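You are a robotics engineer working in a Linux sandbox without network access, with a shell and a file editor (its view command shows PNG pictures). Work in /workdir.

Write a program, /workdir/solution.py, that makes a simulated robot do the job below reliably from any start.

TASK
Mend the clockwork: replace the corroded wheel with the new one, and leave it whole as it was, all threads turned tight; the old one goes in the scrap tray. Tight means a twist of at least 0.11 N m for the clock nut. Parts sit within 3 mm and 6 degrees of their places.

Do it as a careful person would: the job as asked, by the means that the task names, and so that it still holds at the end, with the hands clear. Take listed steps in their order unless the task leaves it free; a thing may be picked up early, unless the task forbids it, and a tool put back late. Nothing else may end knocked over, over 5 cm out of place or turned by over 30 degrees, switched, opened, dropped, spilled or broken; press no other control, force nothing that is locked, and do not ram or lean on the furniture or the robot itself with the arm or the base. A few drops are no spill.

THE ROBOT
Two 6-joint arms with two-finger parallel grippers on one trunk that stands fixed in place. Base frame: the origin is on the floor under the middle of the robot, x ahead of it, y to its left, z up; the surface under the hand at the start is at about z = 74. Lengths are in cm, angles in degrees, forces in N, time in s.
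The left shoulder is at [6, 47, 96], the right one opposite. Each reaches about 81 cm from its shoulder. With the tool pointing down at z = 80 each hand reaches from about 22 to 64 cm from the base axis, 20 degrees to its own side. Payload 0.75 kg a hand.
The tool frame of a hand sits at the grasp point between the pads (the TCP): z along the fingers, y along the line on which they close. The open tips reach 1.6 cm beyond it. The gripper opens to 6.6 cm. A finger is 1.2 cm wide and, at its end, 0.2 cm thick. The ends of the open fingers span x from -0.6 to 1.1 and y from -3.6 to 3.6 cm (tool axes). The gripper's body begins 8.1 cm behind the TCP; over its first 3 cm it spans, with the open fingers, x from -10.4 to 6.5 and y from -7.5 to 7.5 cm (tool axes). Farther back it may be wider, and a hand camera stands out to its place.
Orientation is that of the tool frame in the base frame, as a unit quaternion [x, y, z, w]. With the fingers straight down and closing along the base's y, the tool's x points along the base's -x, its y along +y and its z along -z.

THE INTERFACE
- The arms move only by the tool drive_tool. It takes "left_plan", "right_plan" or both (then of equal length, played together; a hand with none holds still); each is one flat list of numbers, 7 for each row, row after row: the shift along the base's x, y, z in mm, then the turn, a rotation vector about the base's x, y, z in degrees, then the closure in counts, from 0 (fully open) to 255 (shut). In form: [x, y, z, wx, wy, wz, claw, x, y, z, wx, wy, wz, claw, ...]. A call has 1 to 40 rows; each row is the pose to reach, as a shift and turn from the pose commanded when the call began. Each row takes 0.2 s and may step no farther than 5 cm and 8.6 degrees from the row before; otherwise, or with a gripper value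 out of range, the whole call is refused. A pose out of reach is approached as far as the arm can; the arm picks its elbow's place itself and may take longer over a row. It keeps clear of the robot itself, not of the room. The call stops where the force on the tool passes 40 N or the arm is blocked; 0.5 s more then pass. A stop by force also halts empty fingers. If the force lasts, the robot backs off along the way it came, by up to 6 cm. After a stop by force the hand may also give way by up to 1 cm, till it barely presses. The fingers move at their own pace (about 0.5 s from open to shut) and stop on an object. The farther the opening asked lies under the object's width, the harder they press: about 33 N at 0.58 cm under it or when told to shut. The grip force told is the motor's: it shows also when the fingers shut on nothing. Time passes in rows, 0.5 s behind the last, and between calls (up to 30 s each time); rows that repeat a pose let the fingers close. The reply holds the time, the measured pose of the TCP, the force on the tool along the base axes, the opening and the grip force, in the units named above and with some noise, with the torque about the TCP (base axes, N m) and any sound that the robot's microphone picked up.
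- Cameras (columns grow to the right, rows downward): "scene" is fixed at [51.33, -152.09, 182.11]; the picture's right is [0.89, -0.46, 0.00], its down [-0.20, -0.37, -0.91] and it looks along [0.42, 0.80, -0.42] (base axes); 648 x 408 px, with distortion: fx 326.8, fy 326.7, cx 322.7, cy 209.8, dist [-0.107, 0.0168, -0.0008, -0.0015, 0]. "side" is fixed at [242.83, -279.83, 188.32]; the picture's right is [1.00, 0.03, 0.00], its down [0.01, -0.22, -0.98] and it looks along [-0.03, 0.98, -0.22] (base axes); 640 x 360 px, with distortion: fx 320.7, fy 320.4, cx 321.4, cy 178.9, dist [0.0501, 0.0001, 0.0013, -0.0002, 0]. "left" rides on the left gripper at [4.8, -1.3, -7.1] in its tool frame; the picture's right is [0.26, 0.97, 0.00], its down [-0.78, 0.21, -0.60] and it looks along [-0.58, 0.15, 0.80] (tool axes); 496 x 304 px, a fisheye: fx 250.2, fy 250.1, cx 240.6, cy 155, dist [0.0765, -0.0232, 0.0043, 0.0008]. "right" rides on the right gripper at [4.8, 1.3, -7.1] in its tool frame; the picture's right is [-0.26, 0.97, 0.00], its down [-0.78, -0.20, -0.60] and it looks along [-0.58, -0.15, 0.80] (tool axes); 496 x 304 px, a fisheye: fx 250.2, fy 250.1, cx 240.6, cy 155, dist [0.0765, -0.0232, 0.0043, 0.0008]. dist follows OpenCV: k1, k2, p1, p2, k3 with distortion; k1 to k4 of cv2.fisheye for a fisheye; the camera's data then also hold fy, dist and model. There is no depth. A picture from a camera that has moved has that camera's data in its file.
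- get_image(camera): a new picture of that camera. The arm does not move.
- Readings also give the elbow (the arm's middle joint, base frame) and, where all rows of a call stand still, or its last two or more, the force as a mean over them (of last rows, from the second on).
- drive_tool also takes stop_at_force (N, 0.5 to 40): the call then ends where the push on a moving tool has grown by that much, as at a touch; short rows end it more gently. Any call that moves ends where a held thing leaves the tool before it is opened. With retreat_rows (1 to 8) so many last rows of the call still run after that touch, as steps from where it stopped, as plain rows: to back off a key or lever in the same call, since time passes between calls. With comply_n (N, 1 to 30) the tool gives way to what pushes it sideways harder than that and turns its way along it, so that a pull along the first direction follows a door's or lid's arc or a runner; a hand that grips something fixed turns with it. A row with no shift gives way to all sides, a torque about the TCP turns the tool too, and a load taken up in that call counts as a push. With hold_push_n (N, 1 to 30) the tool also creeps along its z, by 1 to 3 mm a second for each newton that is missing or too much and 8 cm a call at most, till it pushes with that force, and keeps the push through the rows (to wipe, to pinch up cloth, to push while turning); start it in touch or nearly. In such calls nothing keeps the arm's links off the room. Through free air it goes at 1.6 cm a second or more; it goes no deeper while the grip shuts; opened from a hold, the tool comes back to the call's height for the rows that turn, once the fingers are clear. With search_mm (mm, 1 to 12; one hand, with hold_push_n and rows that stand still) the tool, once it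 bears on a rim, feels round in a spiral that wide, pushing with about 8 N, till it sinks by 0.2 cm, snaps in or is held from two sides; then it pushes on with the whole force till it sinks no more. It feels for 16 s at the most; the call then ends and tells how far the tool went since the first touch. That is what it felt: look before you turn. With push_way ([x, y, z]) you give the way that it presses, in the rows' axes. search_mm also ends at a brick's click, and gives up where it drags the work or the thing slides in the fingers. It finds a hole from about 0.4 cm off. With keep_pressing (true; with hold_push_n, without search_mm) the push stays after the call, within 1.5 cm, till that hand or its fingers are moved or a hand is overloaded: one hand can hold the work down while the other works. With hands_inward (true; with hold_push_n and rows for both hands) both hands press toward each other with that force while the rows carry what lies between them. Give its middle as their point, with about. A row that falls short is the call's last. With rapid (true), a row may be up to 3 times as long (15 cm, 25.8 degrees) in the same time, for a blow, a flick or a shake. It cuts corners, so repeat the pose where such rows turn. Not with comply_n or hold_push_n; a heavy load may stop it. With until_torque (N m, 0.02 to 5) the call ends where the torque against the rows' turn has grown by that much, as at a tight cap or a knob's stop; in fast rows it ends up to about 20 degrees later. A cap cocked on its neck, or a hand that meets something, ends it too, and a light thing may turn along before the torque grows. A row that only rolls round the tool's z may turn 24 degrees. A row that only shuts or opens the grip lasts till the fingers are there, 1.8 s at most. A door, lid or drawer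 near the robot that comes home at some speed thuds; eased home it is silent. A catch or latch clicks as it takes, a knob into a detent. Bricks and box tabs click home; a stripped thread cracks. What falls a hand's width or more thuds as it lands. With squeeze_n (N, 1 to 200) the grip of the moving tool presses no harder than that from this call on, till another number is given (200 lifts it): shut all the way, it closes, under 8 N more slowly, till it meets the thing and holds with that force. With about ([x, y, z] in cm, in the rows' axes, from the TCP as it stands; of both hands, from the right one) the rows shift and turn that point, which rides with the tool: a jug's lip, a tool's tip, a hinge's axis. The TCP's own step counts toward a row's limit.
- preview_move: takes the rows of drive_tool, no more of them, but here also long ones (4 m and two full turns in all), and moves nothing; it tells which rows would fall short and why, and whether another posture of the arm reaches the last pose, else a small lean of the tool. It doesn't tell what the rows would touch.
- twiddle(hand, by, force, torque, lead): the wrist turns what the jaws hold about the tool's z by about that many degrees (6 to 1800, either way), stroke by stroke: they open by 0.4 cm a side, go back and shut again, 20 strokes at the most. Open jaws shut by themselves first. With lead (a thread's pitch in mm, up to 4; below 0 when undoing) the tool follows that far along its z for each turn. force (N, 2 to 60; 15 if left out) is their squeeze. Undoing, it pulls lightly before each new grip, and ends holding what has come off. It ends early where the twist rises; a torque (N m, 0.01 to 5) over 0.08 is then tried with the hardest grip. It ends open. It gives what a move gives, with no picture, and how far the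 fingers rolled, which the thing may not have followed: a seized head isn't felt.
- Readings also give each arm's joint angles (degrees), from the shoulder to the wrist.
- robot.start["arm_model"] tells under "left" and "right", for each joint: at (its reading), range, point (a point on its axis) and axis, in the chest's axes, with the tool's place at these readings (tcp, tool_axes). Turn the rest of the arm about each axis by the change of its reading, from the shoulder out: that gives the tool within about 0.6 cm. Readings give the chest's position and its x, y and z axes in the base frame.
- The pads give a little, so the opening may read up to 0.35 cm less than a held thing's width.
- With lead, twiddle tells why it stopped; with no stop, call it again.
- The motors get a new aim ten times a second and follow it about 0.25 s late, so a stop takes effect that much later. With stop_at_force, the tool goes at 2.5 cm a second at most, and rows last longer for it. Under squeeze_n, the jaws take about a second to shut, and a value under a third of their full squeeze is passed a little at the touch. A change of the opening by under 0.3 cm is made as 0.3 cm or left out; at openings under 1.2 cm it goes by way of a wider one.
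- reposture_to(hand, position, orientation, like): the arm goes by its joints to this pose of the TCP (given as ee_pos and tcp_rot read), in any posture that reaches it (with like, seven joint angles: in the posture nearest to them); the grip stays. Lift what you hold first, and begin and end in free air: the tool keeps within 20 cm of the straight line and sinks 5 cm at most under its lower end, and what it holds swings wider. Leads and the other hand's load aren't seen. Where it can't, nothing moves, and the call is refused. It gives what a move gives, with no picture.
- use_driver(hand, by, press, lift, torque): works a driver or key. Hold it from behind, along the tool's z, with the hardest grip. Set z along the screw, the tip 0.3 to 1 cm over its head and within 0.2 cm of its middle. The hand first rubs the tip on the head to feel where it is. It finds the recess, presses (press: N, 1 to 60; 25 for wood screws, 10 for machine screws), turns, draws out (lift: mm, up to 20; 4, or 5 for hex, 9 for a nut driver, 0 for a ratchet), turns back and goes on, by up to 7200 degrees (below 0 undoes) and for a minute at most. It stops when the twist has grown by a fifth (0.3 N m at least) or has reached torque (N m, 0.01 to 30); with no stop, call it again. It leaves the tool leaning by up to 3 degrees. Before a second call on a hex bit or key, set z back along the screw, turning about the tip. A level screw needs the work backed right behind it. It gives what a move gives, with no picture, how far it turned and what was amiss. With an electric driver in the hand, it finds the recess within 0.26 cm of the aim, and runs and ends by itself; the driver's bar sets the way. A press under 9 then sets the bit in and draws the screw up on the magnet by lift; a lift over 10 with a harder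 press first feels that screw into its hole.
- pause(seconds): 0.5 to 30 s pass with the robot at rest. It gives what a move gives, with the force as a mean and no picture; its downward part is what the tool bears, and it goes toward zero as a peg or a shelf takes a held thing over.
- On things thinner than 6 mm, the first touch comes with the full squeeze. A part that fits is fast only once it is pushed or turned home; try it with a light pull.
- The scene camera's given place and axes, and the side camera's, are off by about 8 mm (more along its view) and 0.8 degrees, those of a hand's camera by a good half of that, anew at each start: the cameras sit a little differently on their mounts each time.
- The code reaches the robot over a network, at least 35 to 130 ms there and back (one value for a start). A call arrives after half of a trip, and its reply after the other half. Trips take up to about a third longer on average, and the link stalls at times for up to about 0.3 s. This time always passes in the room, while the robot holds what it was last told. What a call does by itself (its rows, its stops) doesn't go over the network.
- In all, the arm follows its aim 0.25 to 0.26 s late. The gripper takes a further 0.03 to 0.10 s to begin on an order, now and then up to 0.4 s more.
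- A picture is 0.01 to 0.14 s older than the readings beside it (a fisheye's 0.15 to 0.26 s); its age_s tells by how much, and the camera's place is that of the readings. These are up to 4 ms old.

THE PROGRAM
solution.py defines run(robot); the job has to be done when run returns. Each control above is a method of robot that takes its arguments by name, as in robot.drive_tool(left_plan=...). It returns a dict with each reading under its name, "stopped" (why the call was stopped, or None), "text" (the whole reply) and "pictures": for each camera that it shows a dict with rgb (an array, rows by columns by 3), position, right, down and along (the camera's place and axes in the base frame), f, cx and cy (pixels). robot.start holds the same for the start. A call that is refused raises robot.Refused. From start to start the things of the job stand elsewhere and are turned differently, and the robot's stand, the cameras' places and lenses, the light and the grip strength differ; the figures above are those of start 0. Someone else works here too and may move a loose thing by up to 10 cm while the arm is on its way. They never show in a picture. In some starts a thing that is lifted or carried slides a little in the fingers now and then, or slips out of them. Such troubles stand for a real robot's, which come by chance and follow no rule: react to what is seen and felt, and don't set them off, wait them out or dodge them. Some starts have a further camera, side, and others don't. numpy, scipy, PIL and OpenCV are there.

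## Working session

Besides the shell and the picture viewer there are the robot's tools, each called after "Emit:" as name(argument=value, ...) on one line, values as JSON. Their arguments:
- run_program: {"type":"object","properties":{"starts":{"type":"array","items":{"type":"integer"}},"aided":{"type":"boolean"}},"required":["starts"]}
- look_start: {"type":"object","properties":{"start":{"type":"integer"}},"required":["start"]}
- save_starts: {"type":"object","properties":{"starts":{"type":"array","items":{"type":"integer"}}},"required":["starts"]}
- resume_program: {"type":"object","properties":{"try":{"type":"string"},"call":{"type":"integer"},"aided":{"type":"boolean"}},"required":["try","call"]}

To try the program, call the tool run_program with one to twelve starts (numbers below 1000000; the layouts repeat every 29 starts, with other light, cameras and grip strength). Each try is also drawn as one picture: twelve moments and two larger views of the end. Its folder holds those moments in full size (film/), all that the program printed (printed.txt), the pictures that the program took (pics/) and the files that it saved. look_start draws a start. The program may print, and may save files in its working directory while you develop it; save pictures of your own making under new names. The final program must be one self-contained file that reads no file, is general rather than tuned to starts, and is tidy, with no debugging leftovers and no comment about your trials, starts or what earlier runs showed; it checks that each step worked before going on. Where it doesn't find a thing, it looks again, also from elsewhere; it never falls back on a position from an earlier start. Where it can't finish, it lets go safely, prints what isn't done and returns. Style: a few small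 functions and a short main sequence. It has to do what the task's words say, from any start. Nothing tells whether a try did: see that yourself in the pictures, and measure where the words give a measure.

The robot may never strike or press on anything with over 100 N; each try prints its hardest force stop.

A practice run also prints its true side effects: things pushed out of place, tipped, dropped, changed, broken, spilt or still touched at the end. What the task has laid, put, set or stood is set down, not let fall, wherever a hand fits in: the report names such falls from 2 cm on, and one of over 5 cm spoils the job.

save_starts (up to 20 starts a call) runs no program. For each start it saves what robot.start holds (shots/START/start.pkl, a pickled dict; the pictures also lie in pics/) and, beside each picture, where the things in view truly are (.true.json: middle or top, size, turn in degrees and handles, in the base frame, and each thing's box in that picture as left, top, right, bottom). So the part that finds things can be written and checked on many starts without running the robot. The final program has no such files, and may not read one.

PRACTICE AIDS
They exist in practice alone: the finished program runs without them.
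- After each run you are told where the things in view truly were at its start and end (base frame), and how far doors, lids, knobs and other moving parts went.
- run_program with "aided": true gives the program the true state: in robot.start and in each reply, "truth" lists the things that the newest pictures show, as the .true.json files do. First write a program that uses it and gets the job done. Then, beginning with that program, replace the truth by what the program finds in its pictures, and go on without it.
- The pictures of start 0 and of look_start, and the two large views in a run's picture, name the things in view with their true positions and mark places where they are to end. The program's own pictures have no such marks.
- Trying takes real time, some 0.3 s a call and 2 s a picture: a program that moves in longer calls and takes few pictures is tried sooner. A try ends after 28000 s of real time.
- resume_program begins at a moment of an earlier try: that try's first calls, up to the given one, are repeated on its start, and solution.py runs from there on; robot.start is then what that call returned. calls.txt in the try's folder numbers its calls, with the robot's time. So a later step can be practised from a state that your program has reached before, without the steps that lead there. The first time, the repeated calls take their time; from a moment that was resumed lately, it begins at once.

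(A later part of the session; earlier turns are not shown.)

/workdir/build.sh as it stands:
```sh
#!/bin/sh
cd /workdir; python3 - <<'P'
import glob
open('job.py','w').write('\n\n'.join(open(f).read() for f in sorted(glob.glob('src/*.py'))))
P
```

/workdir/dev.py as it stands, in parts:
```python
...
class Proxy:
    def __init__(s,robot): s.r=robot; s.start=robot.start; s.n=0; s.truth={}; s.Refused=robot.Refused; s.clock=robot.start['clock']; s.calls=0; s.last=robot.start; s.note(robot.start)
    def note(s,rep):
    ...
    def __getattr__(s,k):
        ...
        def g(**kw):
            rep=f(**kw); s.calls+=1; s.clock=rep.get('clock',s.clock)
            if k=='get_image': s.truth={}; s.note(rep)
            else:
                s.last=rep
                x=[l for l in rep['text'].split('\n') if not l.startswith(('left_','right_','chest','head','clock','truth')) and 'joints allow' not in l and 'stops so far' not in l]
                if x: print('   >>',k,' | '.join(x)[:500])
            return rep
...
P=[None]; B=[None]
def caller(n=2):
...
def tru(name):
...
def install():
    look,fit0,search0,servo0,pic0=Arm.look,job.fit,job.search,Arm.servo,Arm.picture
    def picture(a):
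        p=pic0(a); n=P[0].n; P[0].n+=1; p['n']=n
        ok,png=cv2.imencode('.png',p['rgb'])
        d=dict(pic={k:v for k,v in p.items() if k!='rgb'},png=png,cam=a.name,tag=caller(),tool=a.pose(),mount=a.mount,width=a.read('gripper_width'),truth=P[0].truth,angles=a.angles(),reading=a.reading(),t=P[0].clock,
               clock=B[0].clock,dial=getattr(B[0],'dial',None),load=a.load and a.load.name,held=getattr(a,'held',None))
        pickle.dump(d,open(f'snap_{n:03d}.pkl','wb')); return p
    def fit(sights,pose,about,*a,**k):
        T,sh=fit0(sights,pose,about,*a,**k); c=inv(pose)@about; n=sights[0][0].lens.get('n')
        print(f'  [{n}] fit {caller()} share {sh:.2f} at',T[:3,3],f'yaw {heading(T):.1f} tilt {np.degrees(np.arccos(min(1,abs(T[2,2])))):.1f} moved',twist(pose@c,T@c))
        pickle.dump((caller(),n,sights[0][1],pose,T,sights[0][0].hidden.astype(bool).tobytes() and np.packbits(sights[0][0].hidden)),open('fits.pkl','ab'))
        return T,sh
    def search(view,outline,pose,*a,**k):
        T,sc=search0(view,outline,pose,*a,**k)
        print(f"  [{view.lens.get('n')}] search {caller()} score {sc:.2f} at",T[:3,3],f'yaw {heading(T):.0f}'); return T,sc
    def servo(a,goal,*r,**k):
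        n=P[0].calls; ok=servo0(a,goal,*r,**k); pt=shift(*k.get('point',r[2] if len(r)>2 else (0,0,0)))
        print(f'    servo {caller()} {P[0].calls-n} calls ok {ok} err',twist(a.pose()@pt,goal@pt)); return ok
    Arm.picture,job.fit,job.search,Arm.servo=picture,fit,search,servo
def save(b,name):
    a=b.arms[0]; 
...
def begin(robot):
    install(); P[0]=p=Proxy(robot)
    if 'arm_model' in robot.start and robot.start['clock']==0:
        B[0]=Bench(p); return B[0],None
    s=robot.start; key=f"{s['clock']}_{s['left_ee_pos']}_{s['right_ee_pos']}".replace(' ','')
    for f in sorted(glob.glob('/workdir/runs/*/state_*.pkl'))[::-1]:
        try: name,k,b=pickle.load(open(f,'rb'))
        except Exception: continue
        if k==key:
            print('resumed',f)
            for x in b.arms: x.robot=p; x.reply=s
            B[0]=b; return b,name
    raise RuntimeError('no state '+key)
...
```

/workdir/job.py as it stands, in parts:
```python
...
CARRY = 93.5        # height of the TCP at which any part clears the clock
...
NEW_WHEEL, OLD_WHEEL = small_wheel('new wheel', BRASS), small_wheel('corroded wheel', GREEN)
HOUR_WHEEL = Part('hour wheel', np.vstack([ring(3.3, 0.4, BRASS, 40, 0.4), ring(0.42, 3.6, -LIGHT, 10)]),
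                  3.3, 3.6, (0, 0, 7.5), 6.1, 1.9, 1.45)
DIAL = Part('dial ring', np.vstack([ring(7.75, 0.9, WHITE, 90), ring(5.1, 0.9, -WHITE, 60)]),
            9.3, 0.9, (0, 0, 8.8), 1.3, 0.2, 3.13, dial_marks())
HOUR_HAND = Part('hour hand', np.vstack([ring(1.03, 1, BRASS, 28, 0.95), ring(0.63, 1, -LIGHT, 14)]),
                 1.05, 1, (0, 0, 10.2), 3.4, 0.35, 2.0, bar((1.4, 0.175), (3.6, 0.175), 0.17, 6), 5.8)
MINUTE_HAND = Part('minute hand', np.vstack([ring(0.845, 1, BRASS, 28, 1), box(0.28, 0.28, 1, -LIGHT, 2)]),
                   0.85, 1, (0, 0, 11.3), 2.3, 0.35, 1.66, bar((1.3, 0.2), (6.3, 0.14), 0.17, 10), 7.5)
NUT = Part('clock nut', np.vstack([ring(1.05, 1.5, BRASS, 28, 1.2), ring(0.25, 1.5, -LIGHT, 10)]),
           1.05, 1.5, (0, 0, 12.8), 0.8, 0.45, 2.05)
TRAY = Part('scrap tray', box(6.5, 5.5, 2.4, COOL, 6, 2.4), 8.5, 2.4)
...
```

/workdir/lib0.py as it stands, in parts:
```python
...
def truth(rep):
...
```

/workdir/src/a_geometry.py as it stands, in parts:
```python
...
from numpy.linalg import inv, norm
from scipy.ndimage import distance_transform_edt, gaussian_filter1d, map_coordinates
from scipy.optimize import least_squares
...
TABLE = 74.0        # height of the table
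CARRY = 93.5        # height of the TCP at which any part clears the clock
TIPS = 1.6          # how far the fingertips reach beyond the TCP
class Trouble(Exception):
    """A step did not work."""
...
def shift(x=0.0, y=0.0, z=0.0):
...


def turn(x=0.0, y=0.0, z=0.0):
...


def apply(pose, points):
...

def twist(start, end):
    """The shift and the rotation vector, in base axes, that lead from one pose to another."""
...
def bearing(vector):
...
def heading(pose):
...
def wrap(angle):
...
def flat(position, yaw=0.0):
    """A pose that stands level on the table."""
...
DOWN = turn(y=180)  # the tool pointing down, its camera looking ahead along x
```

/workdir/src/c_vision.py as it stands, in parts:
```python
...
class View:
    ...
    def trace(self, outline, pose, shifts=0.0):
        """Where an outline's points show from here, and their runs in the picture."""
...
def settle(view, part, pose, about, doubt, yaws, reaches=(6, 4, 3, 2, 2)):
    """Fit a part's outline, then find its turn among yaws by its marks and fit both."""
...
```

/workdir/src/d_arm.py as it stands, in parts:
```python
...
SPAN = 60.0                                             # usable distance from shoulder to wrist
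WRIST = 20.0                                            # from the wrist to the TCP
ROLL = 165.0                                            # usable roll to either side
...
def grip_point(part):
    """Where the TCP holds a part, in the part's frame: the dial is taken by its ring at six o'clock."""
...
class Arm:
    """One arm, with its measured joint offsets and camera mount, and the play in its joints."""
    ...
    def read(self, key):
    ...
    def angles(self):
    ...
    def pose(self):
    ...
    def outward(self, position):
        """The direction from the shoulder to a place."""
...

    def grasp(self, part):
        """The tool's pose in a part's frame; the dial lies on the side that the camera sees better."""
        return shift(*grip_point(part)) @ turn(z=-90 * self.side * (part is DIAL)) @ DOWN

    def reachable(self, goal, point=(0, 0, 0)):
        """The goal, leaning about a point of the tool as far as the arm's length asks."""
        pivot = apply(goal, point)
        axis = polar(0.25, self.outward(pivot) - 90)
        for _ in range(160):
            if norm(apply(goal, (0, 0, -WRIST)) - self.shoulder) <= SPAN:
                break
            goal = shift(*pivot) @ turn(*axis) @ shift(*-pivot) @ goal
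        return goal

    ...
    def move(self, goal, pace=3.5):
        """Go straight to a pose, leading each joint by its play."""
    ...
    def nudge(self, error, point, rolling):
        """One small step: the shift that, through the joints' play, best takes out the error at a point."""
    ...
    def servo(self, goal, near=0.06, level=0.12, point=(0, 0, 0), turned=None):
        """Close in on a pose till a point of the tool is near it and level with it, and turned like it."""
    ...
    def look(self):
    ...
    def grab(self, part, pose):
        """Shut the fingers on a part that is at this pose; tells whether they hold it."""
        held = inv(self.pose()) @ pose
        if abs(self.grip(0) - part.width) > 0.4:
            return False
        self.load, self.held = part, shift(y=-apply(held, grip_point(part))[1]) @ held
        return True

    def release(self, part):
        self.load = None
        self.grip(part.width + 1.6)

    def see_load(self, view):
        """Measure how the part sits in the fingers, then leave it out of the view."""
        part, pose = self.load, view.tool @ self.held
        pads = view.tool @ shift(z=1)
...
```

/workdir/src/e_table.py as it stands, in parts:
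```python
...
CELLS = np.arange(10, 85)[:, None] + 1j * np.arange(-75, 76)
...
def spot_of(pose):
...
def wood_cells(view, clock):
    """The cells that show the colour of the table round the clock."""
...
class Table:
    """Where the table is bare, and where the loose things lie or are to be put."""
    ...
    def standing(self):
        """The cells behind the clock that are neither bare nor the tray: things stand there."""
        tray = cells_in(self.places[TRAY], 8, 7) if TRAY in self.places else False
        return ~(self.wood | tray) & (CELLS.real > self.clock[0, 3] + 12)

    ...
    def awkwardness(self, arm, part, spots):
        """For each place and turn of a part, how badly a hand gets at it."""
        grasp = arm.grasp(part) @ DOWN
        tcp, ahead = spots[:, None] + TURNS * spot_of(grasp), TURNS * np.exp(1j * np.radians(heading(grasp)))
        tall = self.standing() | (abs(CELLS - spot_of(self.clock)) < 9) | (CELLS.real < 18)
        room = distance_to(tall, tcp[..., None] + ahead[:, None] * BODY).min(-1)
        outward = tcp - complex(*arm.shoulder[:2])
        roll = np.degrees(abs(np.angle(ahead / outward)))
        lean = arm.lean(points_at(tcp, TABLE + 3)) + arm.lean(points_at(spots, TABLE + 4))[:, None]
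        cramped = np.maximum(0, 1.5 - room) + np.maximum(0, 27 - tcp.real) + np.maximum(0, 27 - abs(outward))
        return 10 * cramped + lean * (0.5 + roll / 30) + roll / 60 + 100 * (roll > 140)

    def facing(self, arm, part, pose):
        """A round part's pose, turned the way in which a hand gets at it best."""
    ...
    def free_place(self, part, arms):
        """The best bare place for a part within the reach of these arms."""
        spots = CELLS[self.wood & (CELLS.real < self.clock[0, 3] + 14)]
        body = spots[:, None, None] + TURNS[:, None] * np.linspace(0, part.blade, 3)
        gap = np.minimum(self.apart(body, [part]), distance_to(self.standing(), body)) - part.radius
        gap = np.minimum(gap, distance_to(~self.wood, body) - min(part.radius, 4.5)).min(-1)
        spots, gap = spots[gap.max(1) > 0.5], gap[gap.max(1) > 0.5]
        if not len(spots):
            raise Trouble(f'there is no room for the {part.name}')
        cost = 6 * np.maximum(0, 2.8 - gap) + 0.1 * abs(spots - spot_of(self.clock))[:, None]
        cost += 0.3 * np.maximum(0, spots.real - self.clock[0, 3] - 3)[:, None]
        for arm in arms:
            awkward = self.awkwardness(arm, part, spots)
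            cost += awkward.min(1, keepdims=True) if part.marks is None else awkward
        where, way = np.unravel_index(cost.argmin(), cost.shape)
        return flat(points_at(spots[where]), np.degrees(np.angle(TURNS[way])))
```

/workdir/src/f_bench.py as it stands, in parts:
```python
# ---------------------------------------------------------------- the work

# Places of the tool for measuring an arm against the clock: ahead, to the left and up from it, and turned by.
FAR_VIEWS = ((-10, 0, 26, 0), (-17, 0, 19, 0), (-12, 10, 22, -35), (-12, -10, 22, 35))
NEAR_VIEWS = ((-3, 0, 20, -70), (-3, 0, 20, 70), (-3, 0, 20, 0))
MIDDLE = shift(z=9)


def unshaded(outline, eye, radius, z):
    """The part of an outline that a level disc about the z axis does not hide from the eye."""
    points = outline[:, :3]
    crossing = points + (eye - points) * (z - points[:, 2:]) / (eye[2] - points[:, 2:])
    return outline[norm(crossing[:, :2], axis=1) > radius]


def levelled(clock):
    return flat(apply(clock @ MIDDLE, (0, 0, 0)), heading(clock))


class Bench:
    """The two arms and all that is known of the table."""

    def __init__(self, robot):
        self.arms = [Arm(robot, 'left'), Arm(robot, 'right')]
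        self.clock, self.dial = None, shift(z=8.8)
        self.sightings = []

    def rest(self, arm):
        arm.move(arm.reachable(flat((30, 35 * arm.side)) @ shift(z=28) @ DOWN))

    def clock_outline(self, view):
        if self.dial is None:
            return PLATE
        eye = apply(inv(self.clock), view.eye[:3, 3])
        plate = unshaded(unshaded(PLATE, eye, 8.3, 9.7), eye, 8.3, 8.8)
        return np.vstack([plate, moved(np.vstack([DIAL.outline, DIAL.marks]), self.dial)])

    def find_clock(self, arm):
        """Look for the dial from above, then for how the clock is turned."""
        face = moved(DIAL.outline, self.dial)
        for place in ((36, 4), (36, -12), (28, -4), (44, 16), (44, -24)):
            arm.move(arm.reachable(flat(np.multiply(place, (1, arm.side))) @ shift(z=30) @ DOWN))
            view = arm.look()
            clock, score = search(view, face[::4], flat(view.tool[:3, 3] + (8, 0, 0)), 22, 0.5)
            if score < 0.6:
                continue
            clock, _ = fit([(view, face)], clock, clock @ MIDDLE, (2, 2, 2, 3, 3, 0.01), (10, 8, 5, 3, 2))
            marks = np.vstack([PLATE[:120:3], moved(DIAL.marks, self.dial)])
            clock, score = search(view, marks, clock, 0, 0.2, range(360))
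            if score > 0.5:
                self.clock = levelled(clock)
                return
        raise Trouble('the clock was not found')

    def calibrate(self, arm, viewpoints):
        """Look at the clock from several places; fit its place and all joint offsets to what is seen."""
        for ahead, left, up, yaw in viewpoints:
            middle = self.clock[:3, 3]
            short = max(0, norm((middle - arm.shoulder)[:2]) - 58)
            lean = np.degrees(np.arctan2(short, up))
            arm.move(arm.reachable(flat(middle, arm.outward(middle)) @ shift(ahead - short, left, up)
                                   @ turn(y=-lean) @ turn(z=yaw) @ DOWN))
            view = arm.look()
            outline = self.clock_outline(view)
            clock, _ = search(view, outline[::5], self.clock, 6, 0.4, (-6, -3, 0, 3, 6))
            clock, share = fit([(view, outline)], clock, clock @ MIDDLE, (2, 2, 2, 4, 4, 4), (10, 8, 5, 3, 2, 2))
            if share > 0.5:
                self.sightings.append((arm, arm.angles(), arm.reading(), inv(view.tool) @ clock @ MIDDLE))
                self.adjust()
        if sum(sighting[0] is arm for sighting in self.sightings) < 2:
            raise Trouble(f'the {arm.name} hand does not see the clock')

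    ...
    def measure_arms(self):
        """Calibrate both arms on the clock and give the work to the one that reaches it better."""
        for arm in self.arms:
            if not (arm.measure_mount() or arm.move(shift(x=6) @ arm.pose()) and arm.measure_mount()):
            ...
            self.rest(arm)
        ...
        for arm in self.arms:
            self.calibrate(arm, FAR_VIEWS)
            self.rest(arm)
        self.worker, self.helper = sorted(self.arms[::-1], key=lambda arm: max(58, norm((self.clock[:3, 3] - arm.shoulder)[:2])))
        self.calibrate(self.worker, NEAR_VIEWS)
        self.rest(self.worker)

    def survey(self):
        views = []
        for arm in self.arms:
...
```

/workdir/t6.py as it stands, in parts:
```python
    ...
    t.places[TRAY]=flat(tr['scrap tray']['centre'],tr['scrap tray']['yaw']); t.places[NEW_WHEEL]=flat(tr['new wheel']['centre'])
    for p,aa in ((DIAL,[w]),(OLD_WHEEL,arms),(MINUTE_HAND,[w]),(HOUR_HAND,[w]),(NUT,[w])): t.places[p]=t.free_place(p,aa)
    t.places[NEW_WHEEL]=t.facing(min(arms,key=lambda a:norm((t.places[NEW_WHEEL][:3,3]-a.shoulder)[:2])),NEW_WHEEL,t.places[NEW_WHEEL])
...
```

```bash
cd /workdir && python3 - <<'P'
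import re
def sub(f,a,b):
    s=open(f).read(); assert a in s,(f,a); open(f,'w').write(s.replace(a,b,1))
sub('src/a_geometry.py','CARRY = 93.5 ','CARRY = 95.0 ')
sub('src/d_arm.py','''    def grasp(self, part):
        """The tool's pose in a part's frame; the dial lies on the side that the camera sees better."""
        return shift(*grip_point(part)) @ turn(z=-90 * self.side * (part is DIAL)) @ DOWN
''','''    def grasp(self, part, pitch=0.0):
        """The tool's pose in a part's frame; the dial lies on the side that the camera sees better."""
        tips = shift(*grip_point(part)) @ turn(z=-90 * self.side * (part is DIAL)) @ shift(z=-TIPS)
        return tips @ turn(y=-pitch) @ shift(z=TIPS) @ DOWN

    def reaches(self, goal):
        return norm(apply(goal, (0, 0, -WRIST)) - self.shoulder) <= SPAN

    def pitch(self, part, pose):
        """How far the tool has to lean forward to lift a part from this pose."""
        return next((k for k in range(45) if self.reaches(shift(z=2) @ pose @ self.grasp(part, k))), 45)
''')
sub('src/d_arm.py','''            if norm(apply(goal, (0, 0, -WRIST)) - self.shoulder) <= SPAN:
                break''','''            if self.reaches(goal):
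                break''')
sub('src/e_table.py','''        return ~(self.wood | tray) & (CELLS.real > self.clock[0, 3] + 12)''',
'''        return binary_opening(~(self.wood | tray) & (CELLS.real > self.clock[0, 3] + 12), np.ones((3, 5)))''')
sub('src/a_geometry.py','import distance_transform_edt','import binary_opening, distance_transform_edt')
sub('src/e_table.py','''        tall = self.standing() | (abs(CELLS - spot_of(self.clock)) < 9) | (CELLS.real < 18)
''','''        tall = self.standing() | (abs(CELLS - spot_of(self.clock)) < (9 if part.tips < 0.5 else 2)) | (CELLS.real < 16)
''')
sub('src/e_table.py','np.maximum(0, 27 - tcp.real)','np.maximum(0, 25 - tcp.real)')
sub('src/e_table.py','''        for arm in arms:
            awkward = self.awkwardness(arm, part, spots)
''','''        for arm, weight in zip(arms, (1, 0.4)):
            awkward = weight * self.awkwardness(arm, part, spots)
''')
sub('src/e_table.py','within the reach of these arms."""','within the reach of these arms, the first above all."""')
sub('t6.py','(OLD_WHEEL,arms)','(OLD_WHEEL,[w,h])')
P
./build.sh; python3 t6.py runs/02[12]_*
```

```text
021_start22 left  scra 16/4° new  0 dial 0 corr 0 corr 0 minu 0 hour 0 cloc 0 [33. -2.] 1.2
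021_start3 right  scra 0 new  0 dial 0 corr 0 corr 2/1° minu 0 hour 0 cloc 0 [31.  8.] 1.2
022_start29 right  scra 0 new  1 dial 0 corr 0 corr 0 minu 0 hour 0 cloc 0 [31. -7.] 1.2
022_start30 right  scra 1 new  31 dial 0 corr 47/45° corr 1 minu 0 hour 0 cloc 0 [ 46. -24.] 1.0
022_start31 left  scra 0 new  17 dial 0 corr 0 corr 0 minu 0 hour 0 cloc 1 [34. -6.] 1.0
022_start33 left  scra 0 new  0 dial 0 corr 11/9° corr 0 minu 0 hour 0 cloc 1 [35. -9.] 0.8
022_start34 left  scra 0 new  0 dial 0 corr 0 corr 0 minu 0 hour 0 cloc 0 [34. -4.] 1.1
022_start35 right  scra 0 new  0 dial 0 corr 0 corr 0 minu 0 hour 0 cloc 0 [32.  7.] 1.0
022_start36 left  scra 1 new  0 dial 0 corr 0 corr 0 minu 0 hour 0 cloc 0 [34. -4.] 1.0
022_start37 right  scra 1 new  1 dial 0 corr 0 corr 0 minu 0 hour 0 cloc 0 [34.  5.] 0.8
022_start38 right  scra 0 new  0 dial 0 corr 0 corr 0 minu 0 hour 0 cloc 0 [34.  5.] 0.9
022_start39 right  scra 0 new  0 dial 0 corr 0 corr 2/1° minu 0 hour 0 cloc 0 [31.  8.] 1.1
022_start43 right  scra 0 new  0 dial 0 corr 45/45° corr 0 minu 1 hour 0 cloc 0 [ 34. -58.] 0.7
022_start44 right  scra 1 new  46/3° dial 0 corr 46/45° corr 0 minu 1 hour 0 cloc 0 [ 48. -27.] 0.8
```

View /workdir/v/m1.png

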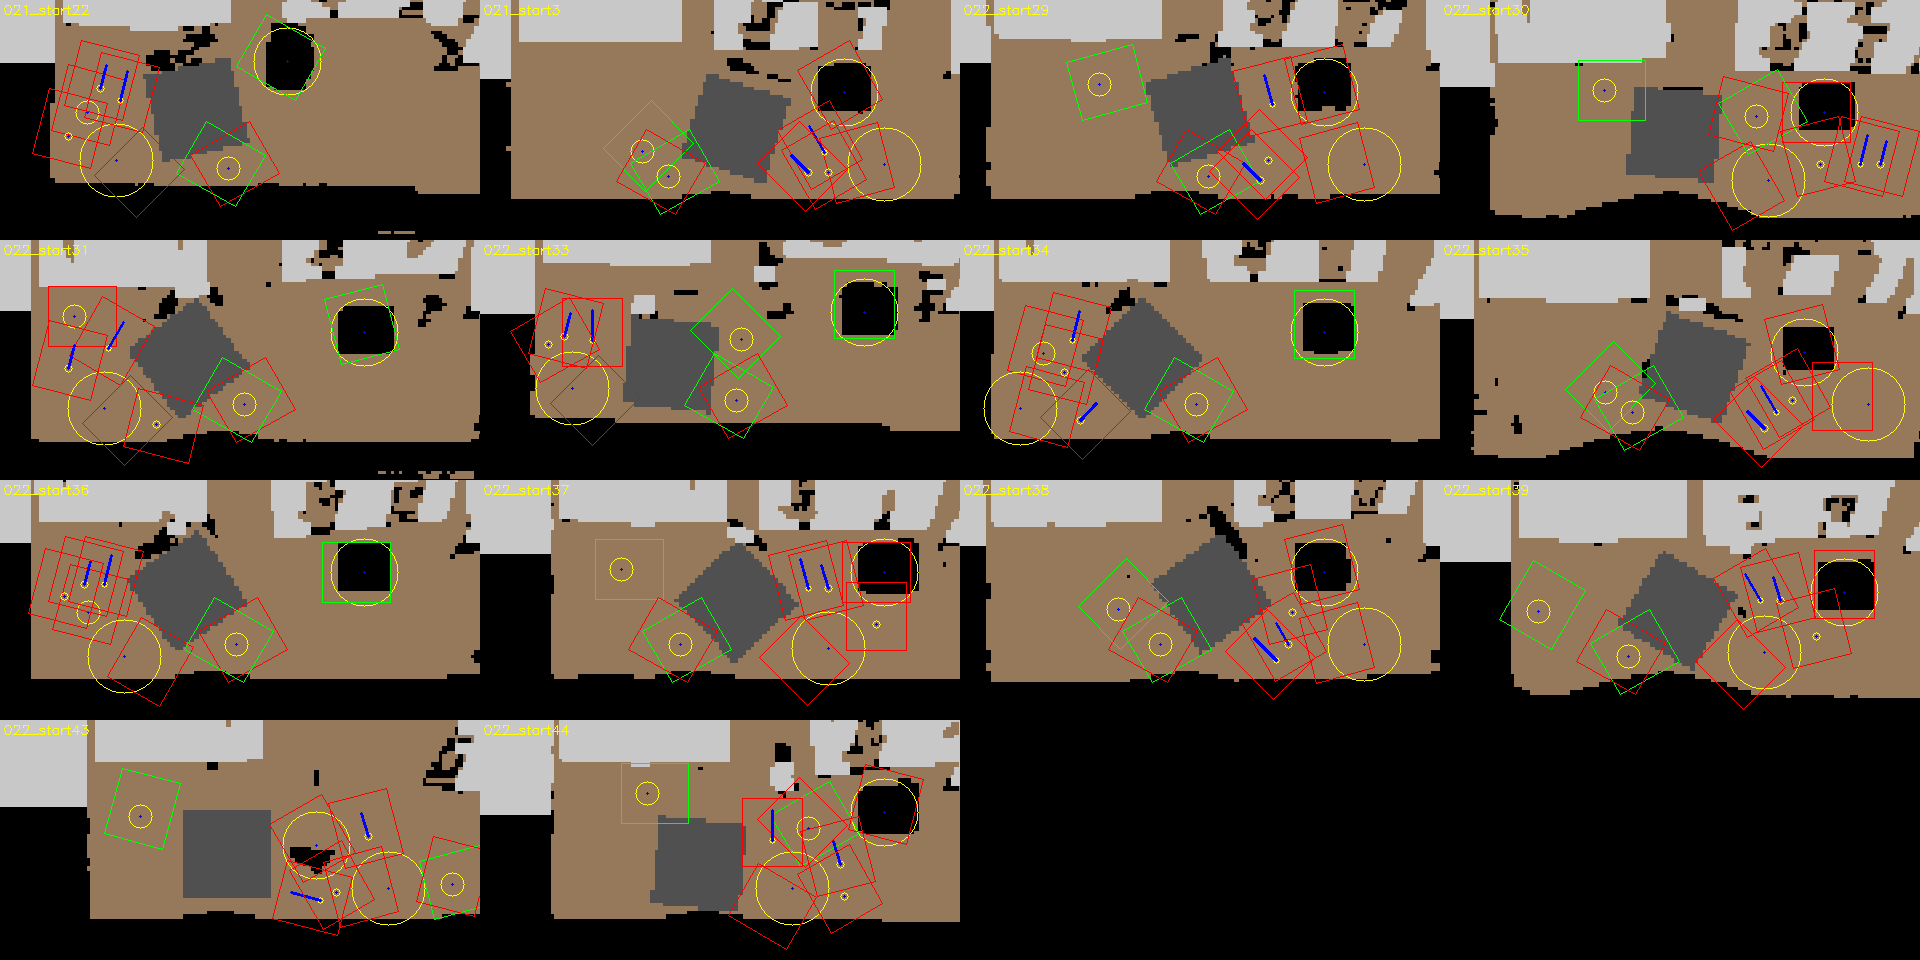

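```bash
cd /workdir && python3 - <<'P'
def sub(f,a,b):
    s=open(f).read(); assert a in s,(f,a); open(f,'w').write(s.replace(a,b,1))
sub('src/e_table.py','''        for arm, weight in zip(arms, (1, 0.4)):
            awkward = weight * self.awkwardness(arm, part, spots)
''','''        for arm in arms:
            awkward = self.awkwardness(arm, part, spots)
''')
sub('src/e_table.py','within the reach of these arms, the first above all."""','within the reach of these arms."""')
sub('src/e_table.py','lean * (0.5 + roll / 30)','lean * (0.3 + lean / 20 + roll / 30)')
s=open('src/f_bench.py').read()
s=s[:s.index('    def survey(self):')]
s=s.replace('''# ---------------------------------------------------------------- the work
''','''# ---------------------------------------------------------------- finding things
''')
s=s.replace('''MIDDLE = shift(z=9)
''','''MIDDLE = shift(z=9)
LOOKOUTS = ((45, 33), (28, 14), (28, 35))   # where each hand looks over its half of the table
''')
s=s.replace('''class Bench:
    """The two arms and all that is known of the table."""
''','''def raised(pose):
    return shift(z=max(0, CARRY - pose[2, 3])) @ pose


class Bench:
    """The two arms and all that they have seen of the table."""
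''')
s=s.replace('''        self.sightings = []

    def rest(self, arm):
        arm.move(arm.reachable(flat((30, 35 * arm.side)) @ shift(z=28) @ DOWN))
''','''        self.sightings, self.table, self.busy = [], None, None
        self.worker, self.helper = self.arms

    def travel(self, arm, goal):
        """Go to a pose, by way of the carrying height if it is far, with the other arm out of the way."""
        if self.busy not in (arm, None):
            self.rest(self.busy)
        self.busy, here = arm, arm.pose()
        way = twist(here, goal)
        for pose in [raised(here), raised(goal), goal] if norm(way[:2]) > 3 or norm(way[3:]) > 25 else [goal]:
            if not (arm.move(arm.reachable(pose)) or arm.move(arm.reachable(pose))):
                raise Trouble(f'the {arm.name} arm was stopped on its way')

    def overlook(self, arm, x, y):
        self.travel(arm, flat((x, y * arm.side)) @ shift(z=28) @ DOWN)

    def rest(self, arm):
        self.overlook(arm, 28, 35)
        self.busy = None
''')
s=s.replace('''            arm.move(arm.reachable(flat(np.multiply(place, (1, arm.side))) @ shift(z=30) @ DOWN))
''','''            self.overlook(arm, *place)
''')
s=s.replace('''            arm.move(arm.reachable(flat(middle, arm.outward(middle)) @ shift(ahead - short, left, up)
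                                   @ turn(y=-lean) @ turn(z=yaw) @ DOWN))
''','''            place = flat(middle, arm.outward(middle)) @ shift(ahead - short, left, up)
            self.travel(arm, place @ turn(y=-lean) @ turn(z=yaw) @ DOWN)
''')
s=s.replace('''            self.calibrate(arm, FAR_VIEWS)
            self.rest(arm)
        self.worker, self.helper = sorted(self.arms[::-1], key=lambda arm: max(58, norm((self.clock[:3, 3] - arm.shoulder)[:2])))
        self.calibrate(self.worker, NEAR_VIEWS)
        self.rest(self.worker)
''','''            self.calibrate(arm, FAR_VIEWS)
        self.worker, self.helper = sorted(self.arms, key=lambda arm: norm(self.clock[:3, 3] - arm.shoulder))
        self.calibrate(self.worker, NEAR_VIEWS)
        self.table = Table(self.clock)
''')
s=s.rstrip()+'''

    def see_clock(self, arm):
        """Measure the load and the clock from where the hand is; tells whether the clock is where it was."""
        view, before = arm.look(), levelled(self.clock)
        if arm.load:
            arm.see_load(view)
        clock, share = fit([(view, self.clock_outline(view))], before, before @ MIDDLE, (0.5, 0.5, 0.1, 0.15, 0.15, 2))
        if share > 0.5:
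            self.clock = clock
        return share > 0.5

    def sight(self, view, part, around, span, step):
        """Search a view for a loose thing; gives how well it matches, and its pose."""
        others = [spot_of(pose) for other, pose in self.table.places.items() if other.radius < 2 and other is not part]

        def allowed(points):
            spots = points[:, 0] + 1j * points[:, 1]
            return (abs(spots - spot_of(self.clock)) > 11) & (abs(spots[:, None] - others) > 1.5).all(1)

        yaws = range(0, 180, 15) if part is TRAY else (0,)
        pose, score = search(view, part.outline, around, span, step, yaws, allowed)
        if score < 0.7:
            return 0, around
        pose, share = settle(view, part, pose, pose, (1, 1, 0.1, 0.2, 0.2, 10), np.arange(0, 360, 0.75))
        return score * (share > 0.5), pose

    def survey(self, parts):
        """Look over the whole table for where it is bare and where these things lie."""
        scores = dict.fromkeys(parts, 0.78)
        for arm in self.worker, self.helper:
            for place in LOOKOUTS:
                self.overlook(arm, *place)
                view = arm.look()
                self.table.wood |= wood_cells(view, self.clock)
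                for part in parts:
                    step = np.clip(part.radius / 6, 0.25, 1)
                    score, pose = self.sight(view, part, flat(view.tool[:3, 3] + (14, 0, 0)), 26, step)
                    if score > scores[part]:
                        scores[part], self.table.places[part] = score, pose
        for part in parts:
            if scores[part] == 0.78:
                raise Trouble(f'the {part.name} was not found')

    def plan(self):
        """Find the tray and the new wheel, and choose a place for each part that comes off."""
        self.survey([TRAY, NEW_WHEEL])
        for part in DIAL, OLD_WHEEL, MINUTE_HAND, HOUR_HAND, NUT:
            self.table.places[part] = self.table.free_place(part, self.arms if part is OLD_WHEEL else [self.worker])
'''
open('src/f_bench.py','w').write(s)
open('src/g_work.py','w').write('''# ---------------------------------------------------------------- the work

class Mender(Bench):
    """Takes parts off the clock and puts them on."""

    def seat(self, arm, part):
        """A part's pose on the clock; a round one is turned the way in which the hand gets at it."""
        seat = self.clock @ shift(*part.seat)
        if part.marks is not None:
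            return seat
        ahead = arm.outward(seat[:3, 3]) - heading(seat)
        if any(part.seat[:2]):      # beside the arbor: face it, or face away from it
            ahead = min(bearing(part.seat), bearing(part.seat) - 180, key=lambda way: abs(wrap(way - ahead)))
        return seat @ turn(z=ahead)

    def hover(self, arm, part, height):
        """Hold the tool over a part's seat, its foot at this height, and look; gives the tool's pose at the seat."""
        for _ in range(3):
            pitch = arm.pitch(part, self.seat(arm, part)) if any(part.seat[:2]) else 0
            grasp = inv(arm.held) if arm.load else arm.grasp(part, pitch)
            self.travel(arm, shift(z=height - part.seat[2]) @ self.seat(arm, part) @ grasp)
            if self.see_clock(arm):
                return self.seat(arm, part) @ (inv(arm.held) if arm.load else grasp)
            self.find_clock(arm)
        raise Trouble('the clock does not show from close by')

    def locate(self, arm, part, pitch=0):
        """Hover over a loose part and measure where it lies; gives the tool's pose for taking it."""
        for _ in range(4):
            place = self.table.places[part]
            place = place if part.marks is not None else self.table.facing(arm, part, place)
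            grasp = arm.grasp(part, max(pitch, arm.pitch(part, place)))
            self.travel(arm, shift(z=4) @ place @ grasp)
            score, pose = self.sight(arm.look(), part, place, 3, np.clip(part.radius / 12, 0.12, 0.25))
            if not score:
                self.survey([part])
                continue
            self.table.places[part] = pose
            if norm(twist(place @ grasp, pose @ grasp)[:2]) < 1.5:
                return pose @ grasp
        raise Trouble(f'the {part.name} does not show from close by')

    def pick(self, arm, part, pitch=0):
        """Take a part from the table and measure how it sits in the fingers."""
        for _ in range(3):
            goal = self.locate(arm, part, pitch)
            arm.grip(part.width + 1.6)
            arm.move(shift(z=1) @ goal)
            arm.servo(goal, near=0.08, level=0.08)
            if arm.grab(part, self.table.places[part]):
                arm.move(shift(z=4) @ goal)
                arm.see_load(arm.look())
                return
            arm.release(part)
            arm.move(shift(z=4) @ goal)
        raise Trouble(f'the {part.name} could not be taken')

    def put(self, arm, place):
        """Set the part in the fingers down on the table."""
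        part = arm.load
        place = place if part.marks is not None else self.table.facing(arm, part, place)
        goal = arm.reachable(place @ inv(arm.held), arm.held[:3, 3])
        self.travel(arm, shift(z=4) @ goal)
        arm.move(shift(z=1.2) @ goal)
        arm.slide(shift(z=-0.6) @ goal, free=1, lag=0.3)
        arm.let_go()
        self.table.places[part] = place

    def screw(self, sense, strokes, turned=0):
        """Turn the nut by strokes of the wrist, following its thread."""
        arm = self.worker
        for stroke in range(strokes):
            arm.grip(NUT.width + 1.4)
            arm.roll(-sense * ROLL - arm.angles()[5])
            goal = self.clock @ shift(*NUT.seat) @ shift(z=-0.5 + 0.073 * (turned - sense * stroke))
            arm.servo(goal @ turn(z=heading(arm.pose() @ DOWN) - heading(goal)) @ arm.grasp(NUT), near=0.08)
            if abs(arm.grip(0) - NUT.width) > 0.4:
                raise Trouble('the fingers missed the nut')
            arm.roll(sense * ROLL - arm.angles()[5], rise=-sense * 0.073)
        arm.grip(NUT.width + 1.4)

    def lift_off(self, arm, part, lag=0.6):
        """Take hold of a part on the clock and draw it off; tells whether it came."""
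        goal = self.hover(arm, part, 13)
        if part is DIAL:
            goal = shift(z=-0.7) @ goal
        arm.grip(part.width + 1.5)
        arm.servo(shift(z=1.5) @ goal, near=0.15, level=0.5)
        arm.servo(goal, near=0.07, level=0.08)
        if arm.grab(part, self.seat(arm, part)):
            if part is DIAL:        # held at one side it sags, which would jam it on its pins
                goal = goal @ shift(z=1) @ turn(x=3 * arm.side) @ shift(z=-1)
                arm.move(goal)
            if arm.slide(shift(z=part.entry + 0.8) @ goal, lag=lag) < 0.1:
                return True
            arm.slide(goal)
        arm.let_go()
        return False

    def take_off(self, arm, part):
        for lag in 0.6, 1.2, 2, 2:
            if self.lift_off(arm, part, lag):
                self.dial = None if part is DIAL else self.dial
                return
        raise Trouble(f'the {part.name} does not come off')

    def unscrew(self):
        self.hover(self.worker, NUT, 13)
        for turned, strokes in (0, 7), (7, 2), (7, 2):
            self.screw(-1, strokes, turned)
            if self.lift_off(self.worker, NUT):
                return
        raise Trouble('the nut does not come off')

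    def lay_aside(self, part):
        if part is NUT:
            self.unscrew()
        else:
            self.take_off(self.worker, part)
        self.put(self.worker, self.table.places[DIAL if part is HOUR_WHEEL else part])
        self.locate(self.worker, part)

    def mount(self, arm):
        """Put the part in the fingers on its post."""
        part = arm.load
        for _ in range(4):
            goal = self.hover(arm, part, 15)
            arm.servo(shift(z=part.entry + 0.8) @ goal, 0.1, 0.3, arm.held[:3, 3])
            self.see_clock(arm)
            goal, foot = self.seat(arm, part) @ inv(arm.held), arm.held[:3, 3]
            arm.servo(shift(z=part.entry + 0.4) @ goal, 0.04, 0.15, foot, 0.25 if part is DIAL else 1)
            if arm.slide(shift(z=-0.3) @ goal, foot, free=0.3) < 0.55:
                arm.let_go()
                del self.table.places[part]
                return
            arm.slide(shift(z=part.entry + 0.8) @ goal, foot)
        raise Trouble(f'the {part.name} does not go on')
''')
sub('src/d_arm.py','''        held = inv(self.pose()) @ pose
        if abs(self.grip(0) - part.width) > 0.4:
            return False
        self.load, self.held = part, shift(y=-apply(held, grip_point(part))[1]) @ held
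        return True

    def release(self, part):
        self.load = None
        self.grip(part.width + 1.6)
''','''        held = inv(self.pose()) @ pose
        if abs(self.grip(0) - part.width) > 0.4:
            return False
        self.load, self.held = part, shift(y=-apply(held, grip_point(part))[1]) @ held
        return True

    def let_go(self):
        """Ease the push, open the fingers a little and lift them clear."""
        part, self.load = self.load, None
        self.nudge(np.array([0, 0, 0.1, 0, 0, 0]), (0, 0, 0), False)
        self.grip(max(self.read('gripper_width'), part.width if part else 0) + 1.5)
        self.move(shift(z=3) @ self.pose())
''')
sub('src/g_work.py','''            arm.release(part)
            arm.move(shift(z=4) @ goal)
''','''            arm.let_go()
''')
s=open('dev.py').read()
s=s.replace("B[0]=Bench(p)","B[0]=Mender(p)")
s=s.replace("    Arm.picture,job.fit,job.search,Arm.servo=picture,fit,search,servo\n","""    slide0,grip0,roll0=Arm.slide,Arm.grip,Arm.roll
    def slide(a,goal,*r,**k):
        n=P[0].calls; P[0].trace=tr=[]; left=slide0(a,goal,*r,**k); P[0].trace=None; pt=shift(*k.get('point',r[0] if r else (0,0,0)))
        print(f'    slide {caller()} {P[0].calls-n} calls left {left:.2f} err',twist(a.pose()@pt,goal@pt),'z/F',' '.join(f"{x[a.name+'_ee_pos'][2]-tr[0][a.name+'_ee_pos'][2]:.2f}/{x[a.name+'_ft_force'][2]:.0f}" for x in tr)); return left
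    def grip(a,w,*r,**k):
        o=grip0(a,w,*r,**k)
        if w==0: print(f'    grip {caller()} {o} {a.read("grip_force")} N at',a.pose()[:3,3],'F',a.read('ft_force'))
        return o
    def roll(a,angle,*r,**k):
        o=roll0(a,angle,*r,**k); print(f'    roll {angle:.0f} -> q6 {a.angles()[5]} at',a.pose()[:3,3],'F',a.read('ft_force'),'T',a.read('wrist_torque'),a.read('gripper_width')); return o
    Arm.picture,job.fit,job.search,Arm.servo,Arm.slide,Arm.grip,Arm.roll=picture,fit,search,servo,slide,grip,roll
""")
s=s.replace("s.calls=0;","s.calls=0; s.trace=None;")
s=s.replace("                s.last=rep\n","                s.last=rep\n                if s.trace is not None: s.trace.append(rep)\n")
s=s.replace("        pickle.dump(d,open(f'snap_{n:03d}.pkl','wb')); return p","""        pickle.dump(d,open(f'snap_{n:03d}.pkl','wb'))
        old=getattr(P[0],'told',{}); P[0].told=old
        for k,t in P[0].truth.items():
            x=tru(k)
            if old.get(k)!=x: print(f'      truth {k} {x}'); old[k]=x
        return p""")
s+='''
import contextlib,traceback
def staged(robot,stages,until=None):
    """runs the named stages from the resumed one on, logging to log.txt"""
    t0=time.time()
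    with open('log.txt','w',buffering=1) as f, contextlib.redirect_stdout(f):
        b,name=begin(robot); names=[n for n,_ in stages]; done=name; err=''
        try:
            for n,fn in stages[names.index(name)+1 if name else 0:]:
                fn(b); save(b,n); done=n
                if n==until: break
        except Exception as e:
            traceback.print_exc(file=f); err=repr(e)
    print('done',done,err,'calls',P[0].calls,'pics',P[0].n,'real',round(time.time()-t0))
'''
open('dev.py','w').write(s)
open('solution.py','w').write('''import sys; sys.path.insert(0,'/workdir')
from dev import *
S=[('arms',lambda b:b.measure_arms()),('plan',lambda b:b.plan())]
S+=[('off_'+p.name.replace(' ','_'),lambda b,p=p:b.lay_aside(p)) for p in (NUT,MINUTE_HAND,HOUR_HAND,DIAL,HOUR_WHEEL)]
def run(robot): staged(robot,S)
''')
P
./build.sh; python3 -c "import job"; python3 t6.py runs/022_start{30,43,44,33}
```

```text
022_start30 right  scra 1 new  31 dial 0 corr 0 corr 17/7° minu 0 hour 0 cloc 0 [29. 11.] 1.0
022_start43 right  scra 0 new  0 dial 0 corr 0 corr 70/16° minu 1 hour 0 cloc 0 [30. 14.] 0.7
022_start44 right  scra 1 new  46/3° dial 0 corr 0 corr 147/25° minu 1 hour 0 cloc 0 [30. 17.] 0.8
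022_start33 left  scra 0 new  0 dial 0 corr 9/5° corr 0 minu 0 hour 0 cloc 1 [34. -8.] 0.8
```

Emit:
run_program(starts=[3], aided=true)

```text
start 3: the program ran to its end; ended at 2 s after 2 calls; force stops 0; side effects: none; picture: runs/023_start3/film.png
truly, at the start (base frame, cm): clock movement middle [43.0, -9.1, 80.8], turned -108.0 degrees; hour wheel middle [43.0, -9.1, 83.3], turned -108.0 degrees; new wheel middle [37.1, 14.3, 74.9], turned -37.0 degrees; dial ring middle [43.6, -9.3, 83.2], turned -108.0 degrees; minute hand middle [46.1, -10.1, 85.8], turned -108.0 degrees; hour hand middle [45.2, -9.8, 84.7], turned -108.0 degrees; clock nut middle [43.0, -9.1, 87.1], turned -108.0 degrees; corroded wheel middle [41.1, -5.4, 81.7], turned -108.0 degrees; scrap tray top [52.0, -36.0, 74.4], turned -90.0 degrees; scrap tray middle [52.0, -36.0, 75.2], turned -90.0 degrees
truly, at the end (base frame, cm): clock movement middle [43.0, -9.1, 80.8], turned -108.0 degrees; hour wheel middle [43.0, -9.1, 83.3], turned -108.0 degrees; new wheel middle [37.1, 14.3, 74.9], turned -37.0 degrees; dial ring middle [43.6, -9.3, 83.2], turned -108.0 degrees; minute hand middle [46.1, -10.1, 85.8], turned -108.0 degrees; hour hand middle [45.2, -9.8, 84.7], turned -108.0 degrees; clock nut middle [43.0, -9.1, 87.1], turned -108.0 degrees; corroded wheel middle [41.1, -5.4, 81.7], turned -108.0 degrees; scrap tray top [52.0, -36.0, 74.4], turned -90.0 degrees; scrap tray middle [52.0, -36.0, 75.2], turned -90.0 degrees
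done None AttributeError("'function' object has no attribute 'get'") calls 2 pics 1 real 2
```

```bash
cd /workdir && sed -i "s/old=getattr(P\[0\],'told',{}); P\[0\].told=old/old=P[0].told/; s/s.trace=None;/s.trace=None; s.told={};/" dev.py
```

```text
(no output)
```

Emit:
run_program(starts=[3], aided=true)

```text
start 3: the program ran to its end; ended at 336 s after 258 calls; force stops 0; side effects: none; picture: runs/024_start3/film.png
truly, at the start (base frame, cm): clock movement middle [43.0, -9.1, 80.8], turned -108.0 degrees; hour wheel middle [43.0, -9.1, 83.3], turned -108.0 degrees; new wheel middle [37.1, 14.3, 74.9], turned -37.0 degrees; dial ring middle [43.6, -9.3, 83.2], turned -108.0 degrees; minute hand middle [46.1, -10.1, 85.8], turned -108.0 degrees; hour hand middle [45.2, -9.8, 84.7], turned -108.0 degrees; clock nut middle [43.0, -9.1, 87.1], turned -108.0 degrees; corroded wheel middle [41.1, -5.4, 81.7], turned -108.0 degrees; scrap tray top [52.0, -36.0, 74.4], turned -90.0 degrees; scrap tray middle [52.0, -36.0, 75.2], turned -90.0 degrees
truly, at the end (base frame, cm): clock movement middle [43.0, -9.1, 80.8], turned -108.0 degrees; hour wheel middle [43.0, -9.1, 83.3], turned -108.0 degrees; new wheel middle [37.1, 14.3, 74.9], turned -37.0 degrees; dial ring middle [43.6, -9.3, 83.2], turned -108.0 degrees; minute hand middle [35.6, -28.3, 74.5], turned -56.0 degrees; hour hand middle [47.7, -48.2, 74.5], turned -90.0 degrees; clock nut middle [29.8, -26.3, 74.7], turned 14.0 degrees; corroded wheel middle [41.1, -5.4, 81.7], turned -108.0 degrees; scrap tray top [52.0, -36.0, 74.4], turned -90.0 degrees; scrap tray middle [52.0, -36.0, 75.2], turned -90.0 degrees; leaflet middle [71.3, -25.0, 87.3], turned -92.0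 degrees; yarn cone middle [70.0, -74.0, 87.9], turned -107.0 degrees; yarn cone middle [70.0, -82.5, 87.9], turned -42.0 degrees; yarn cone middle [79.0, -74.0, 87.9], turned -155.0 degrees; wool winder cone middle [40.0, -89.0, 92.4], turned to 0.0 degrees (shut 0.0, open 360.0)
truly, parts that move: wool winder cone turns from 0 (shut) to 360 (open) degrees: 0 at the start, 0 to 0 on the way, 0 at the end
done off_minute_hand KeyError('yaw') calls 258 pics 31 real 339
```

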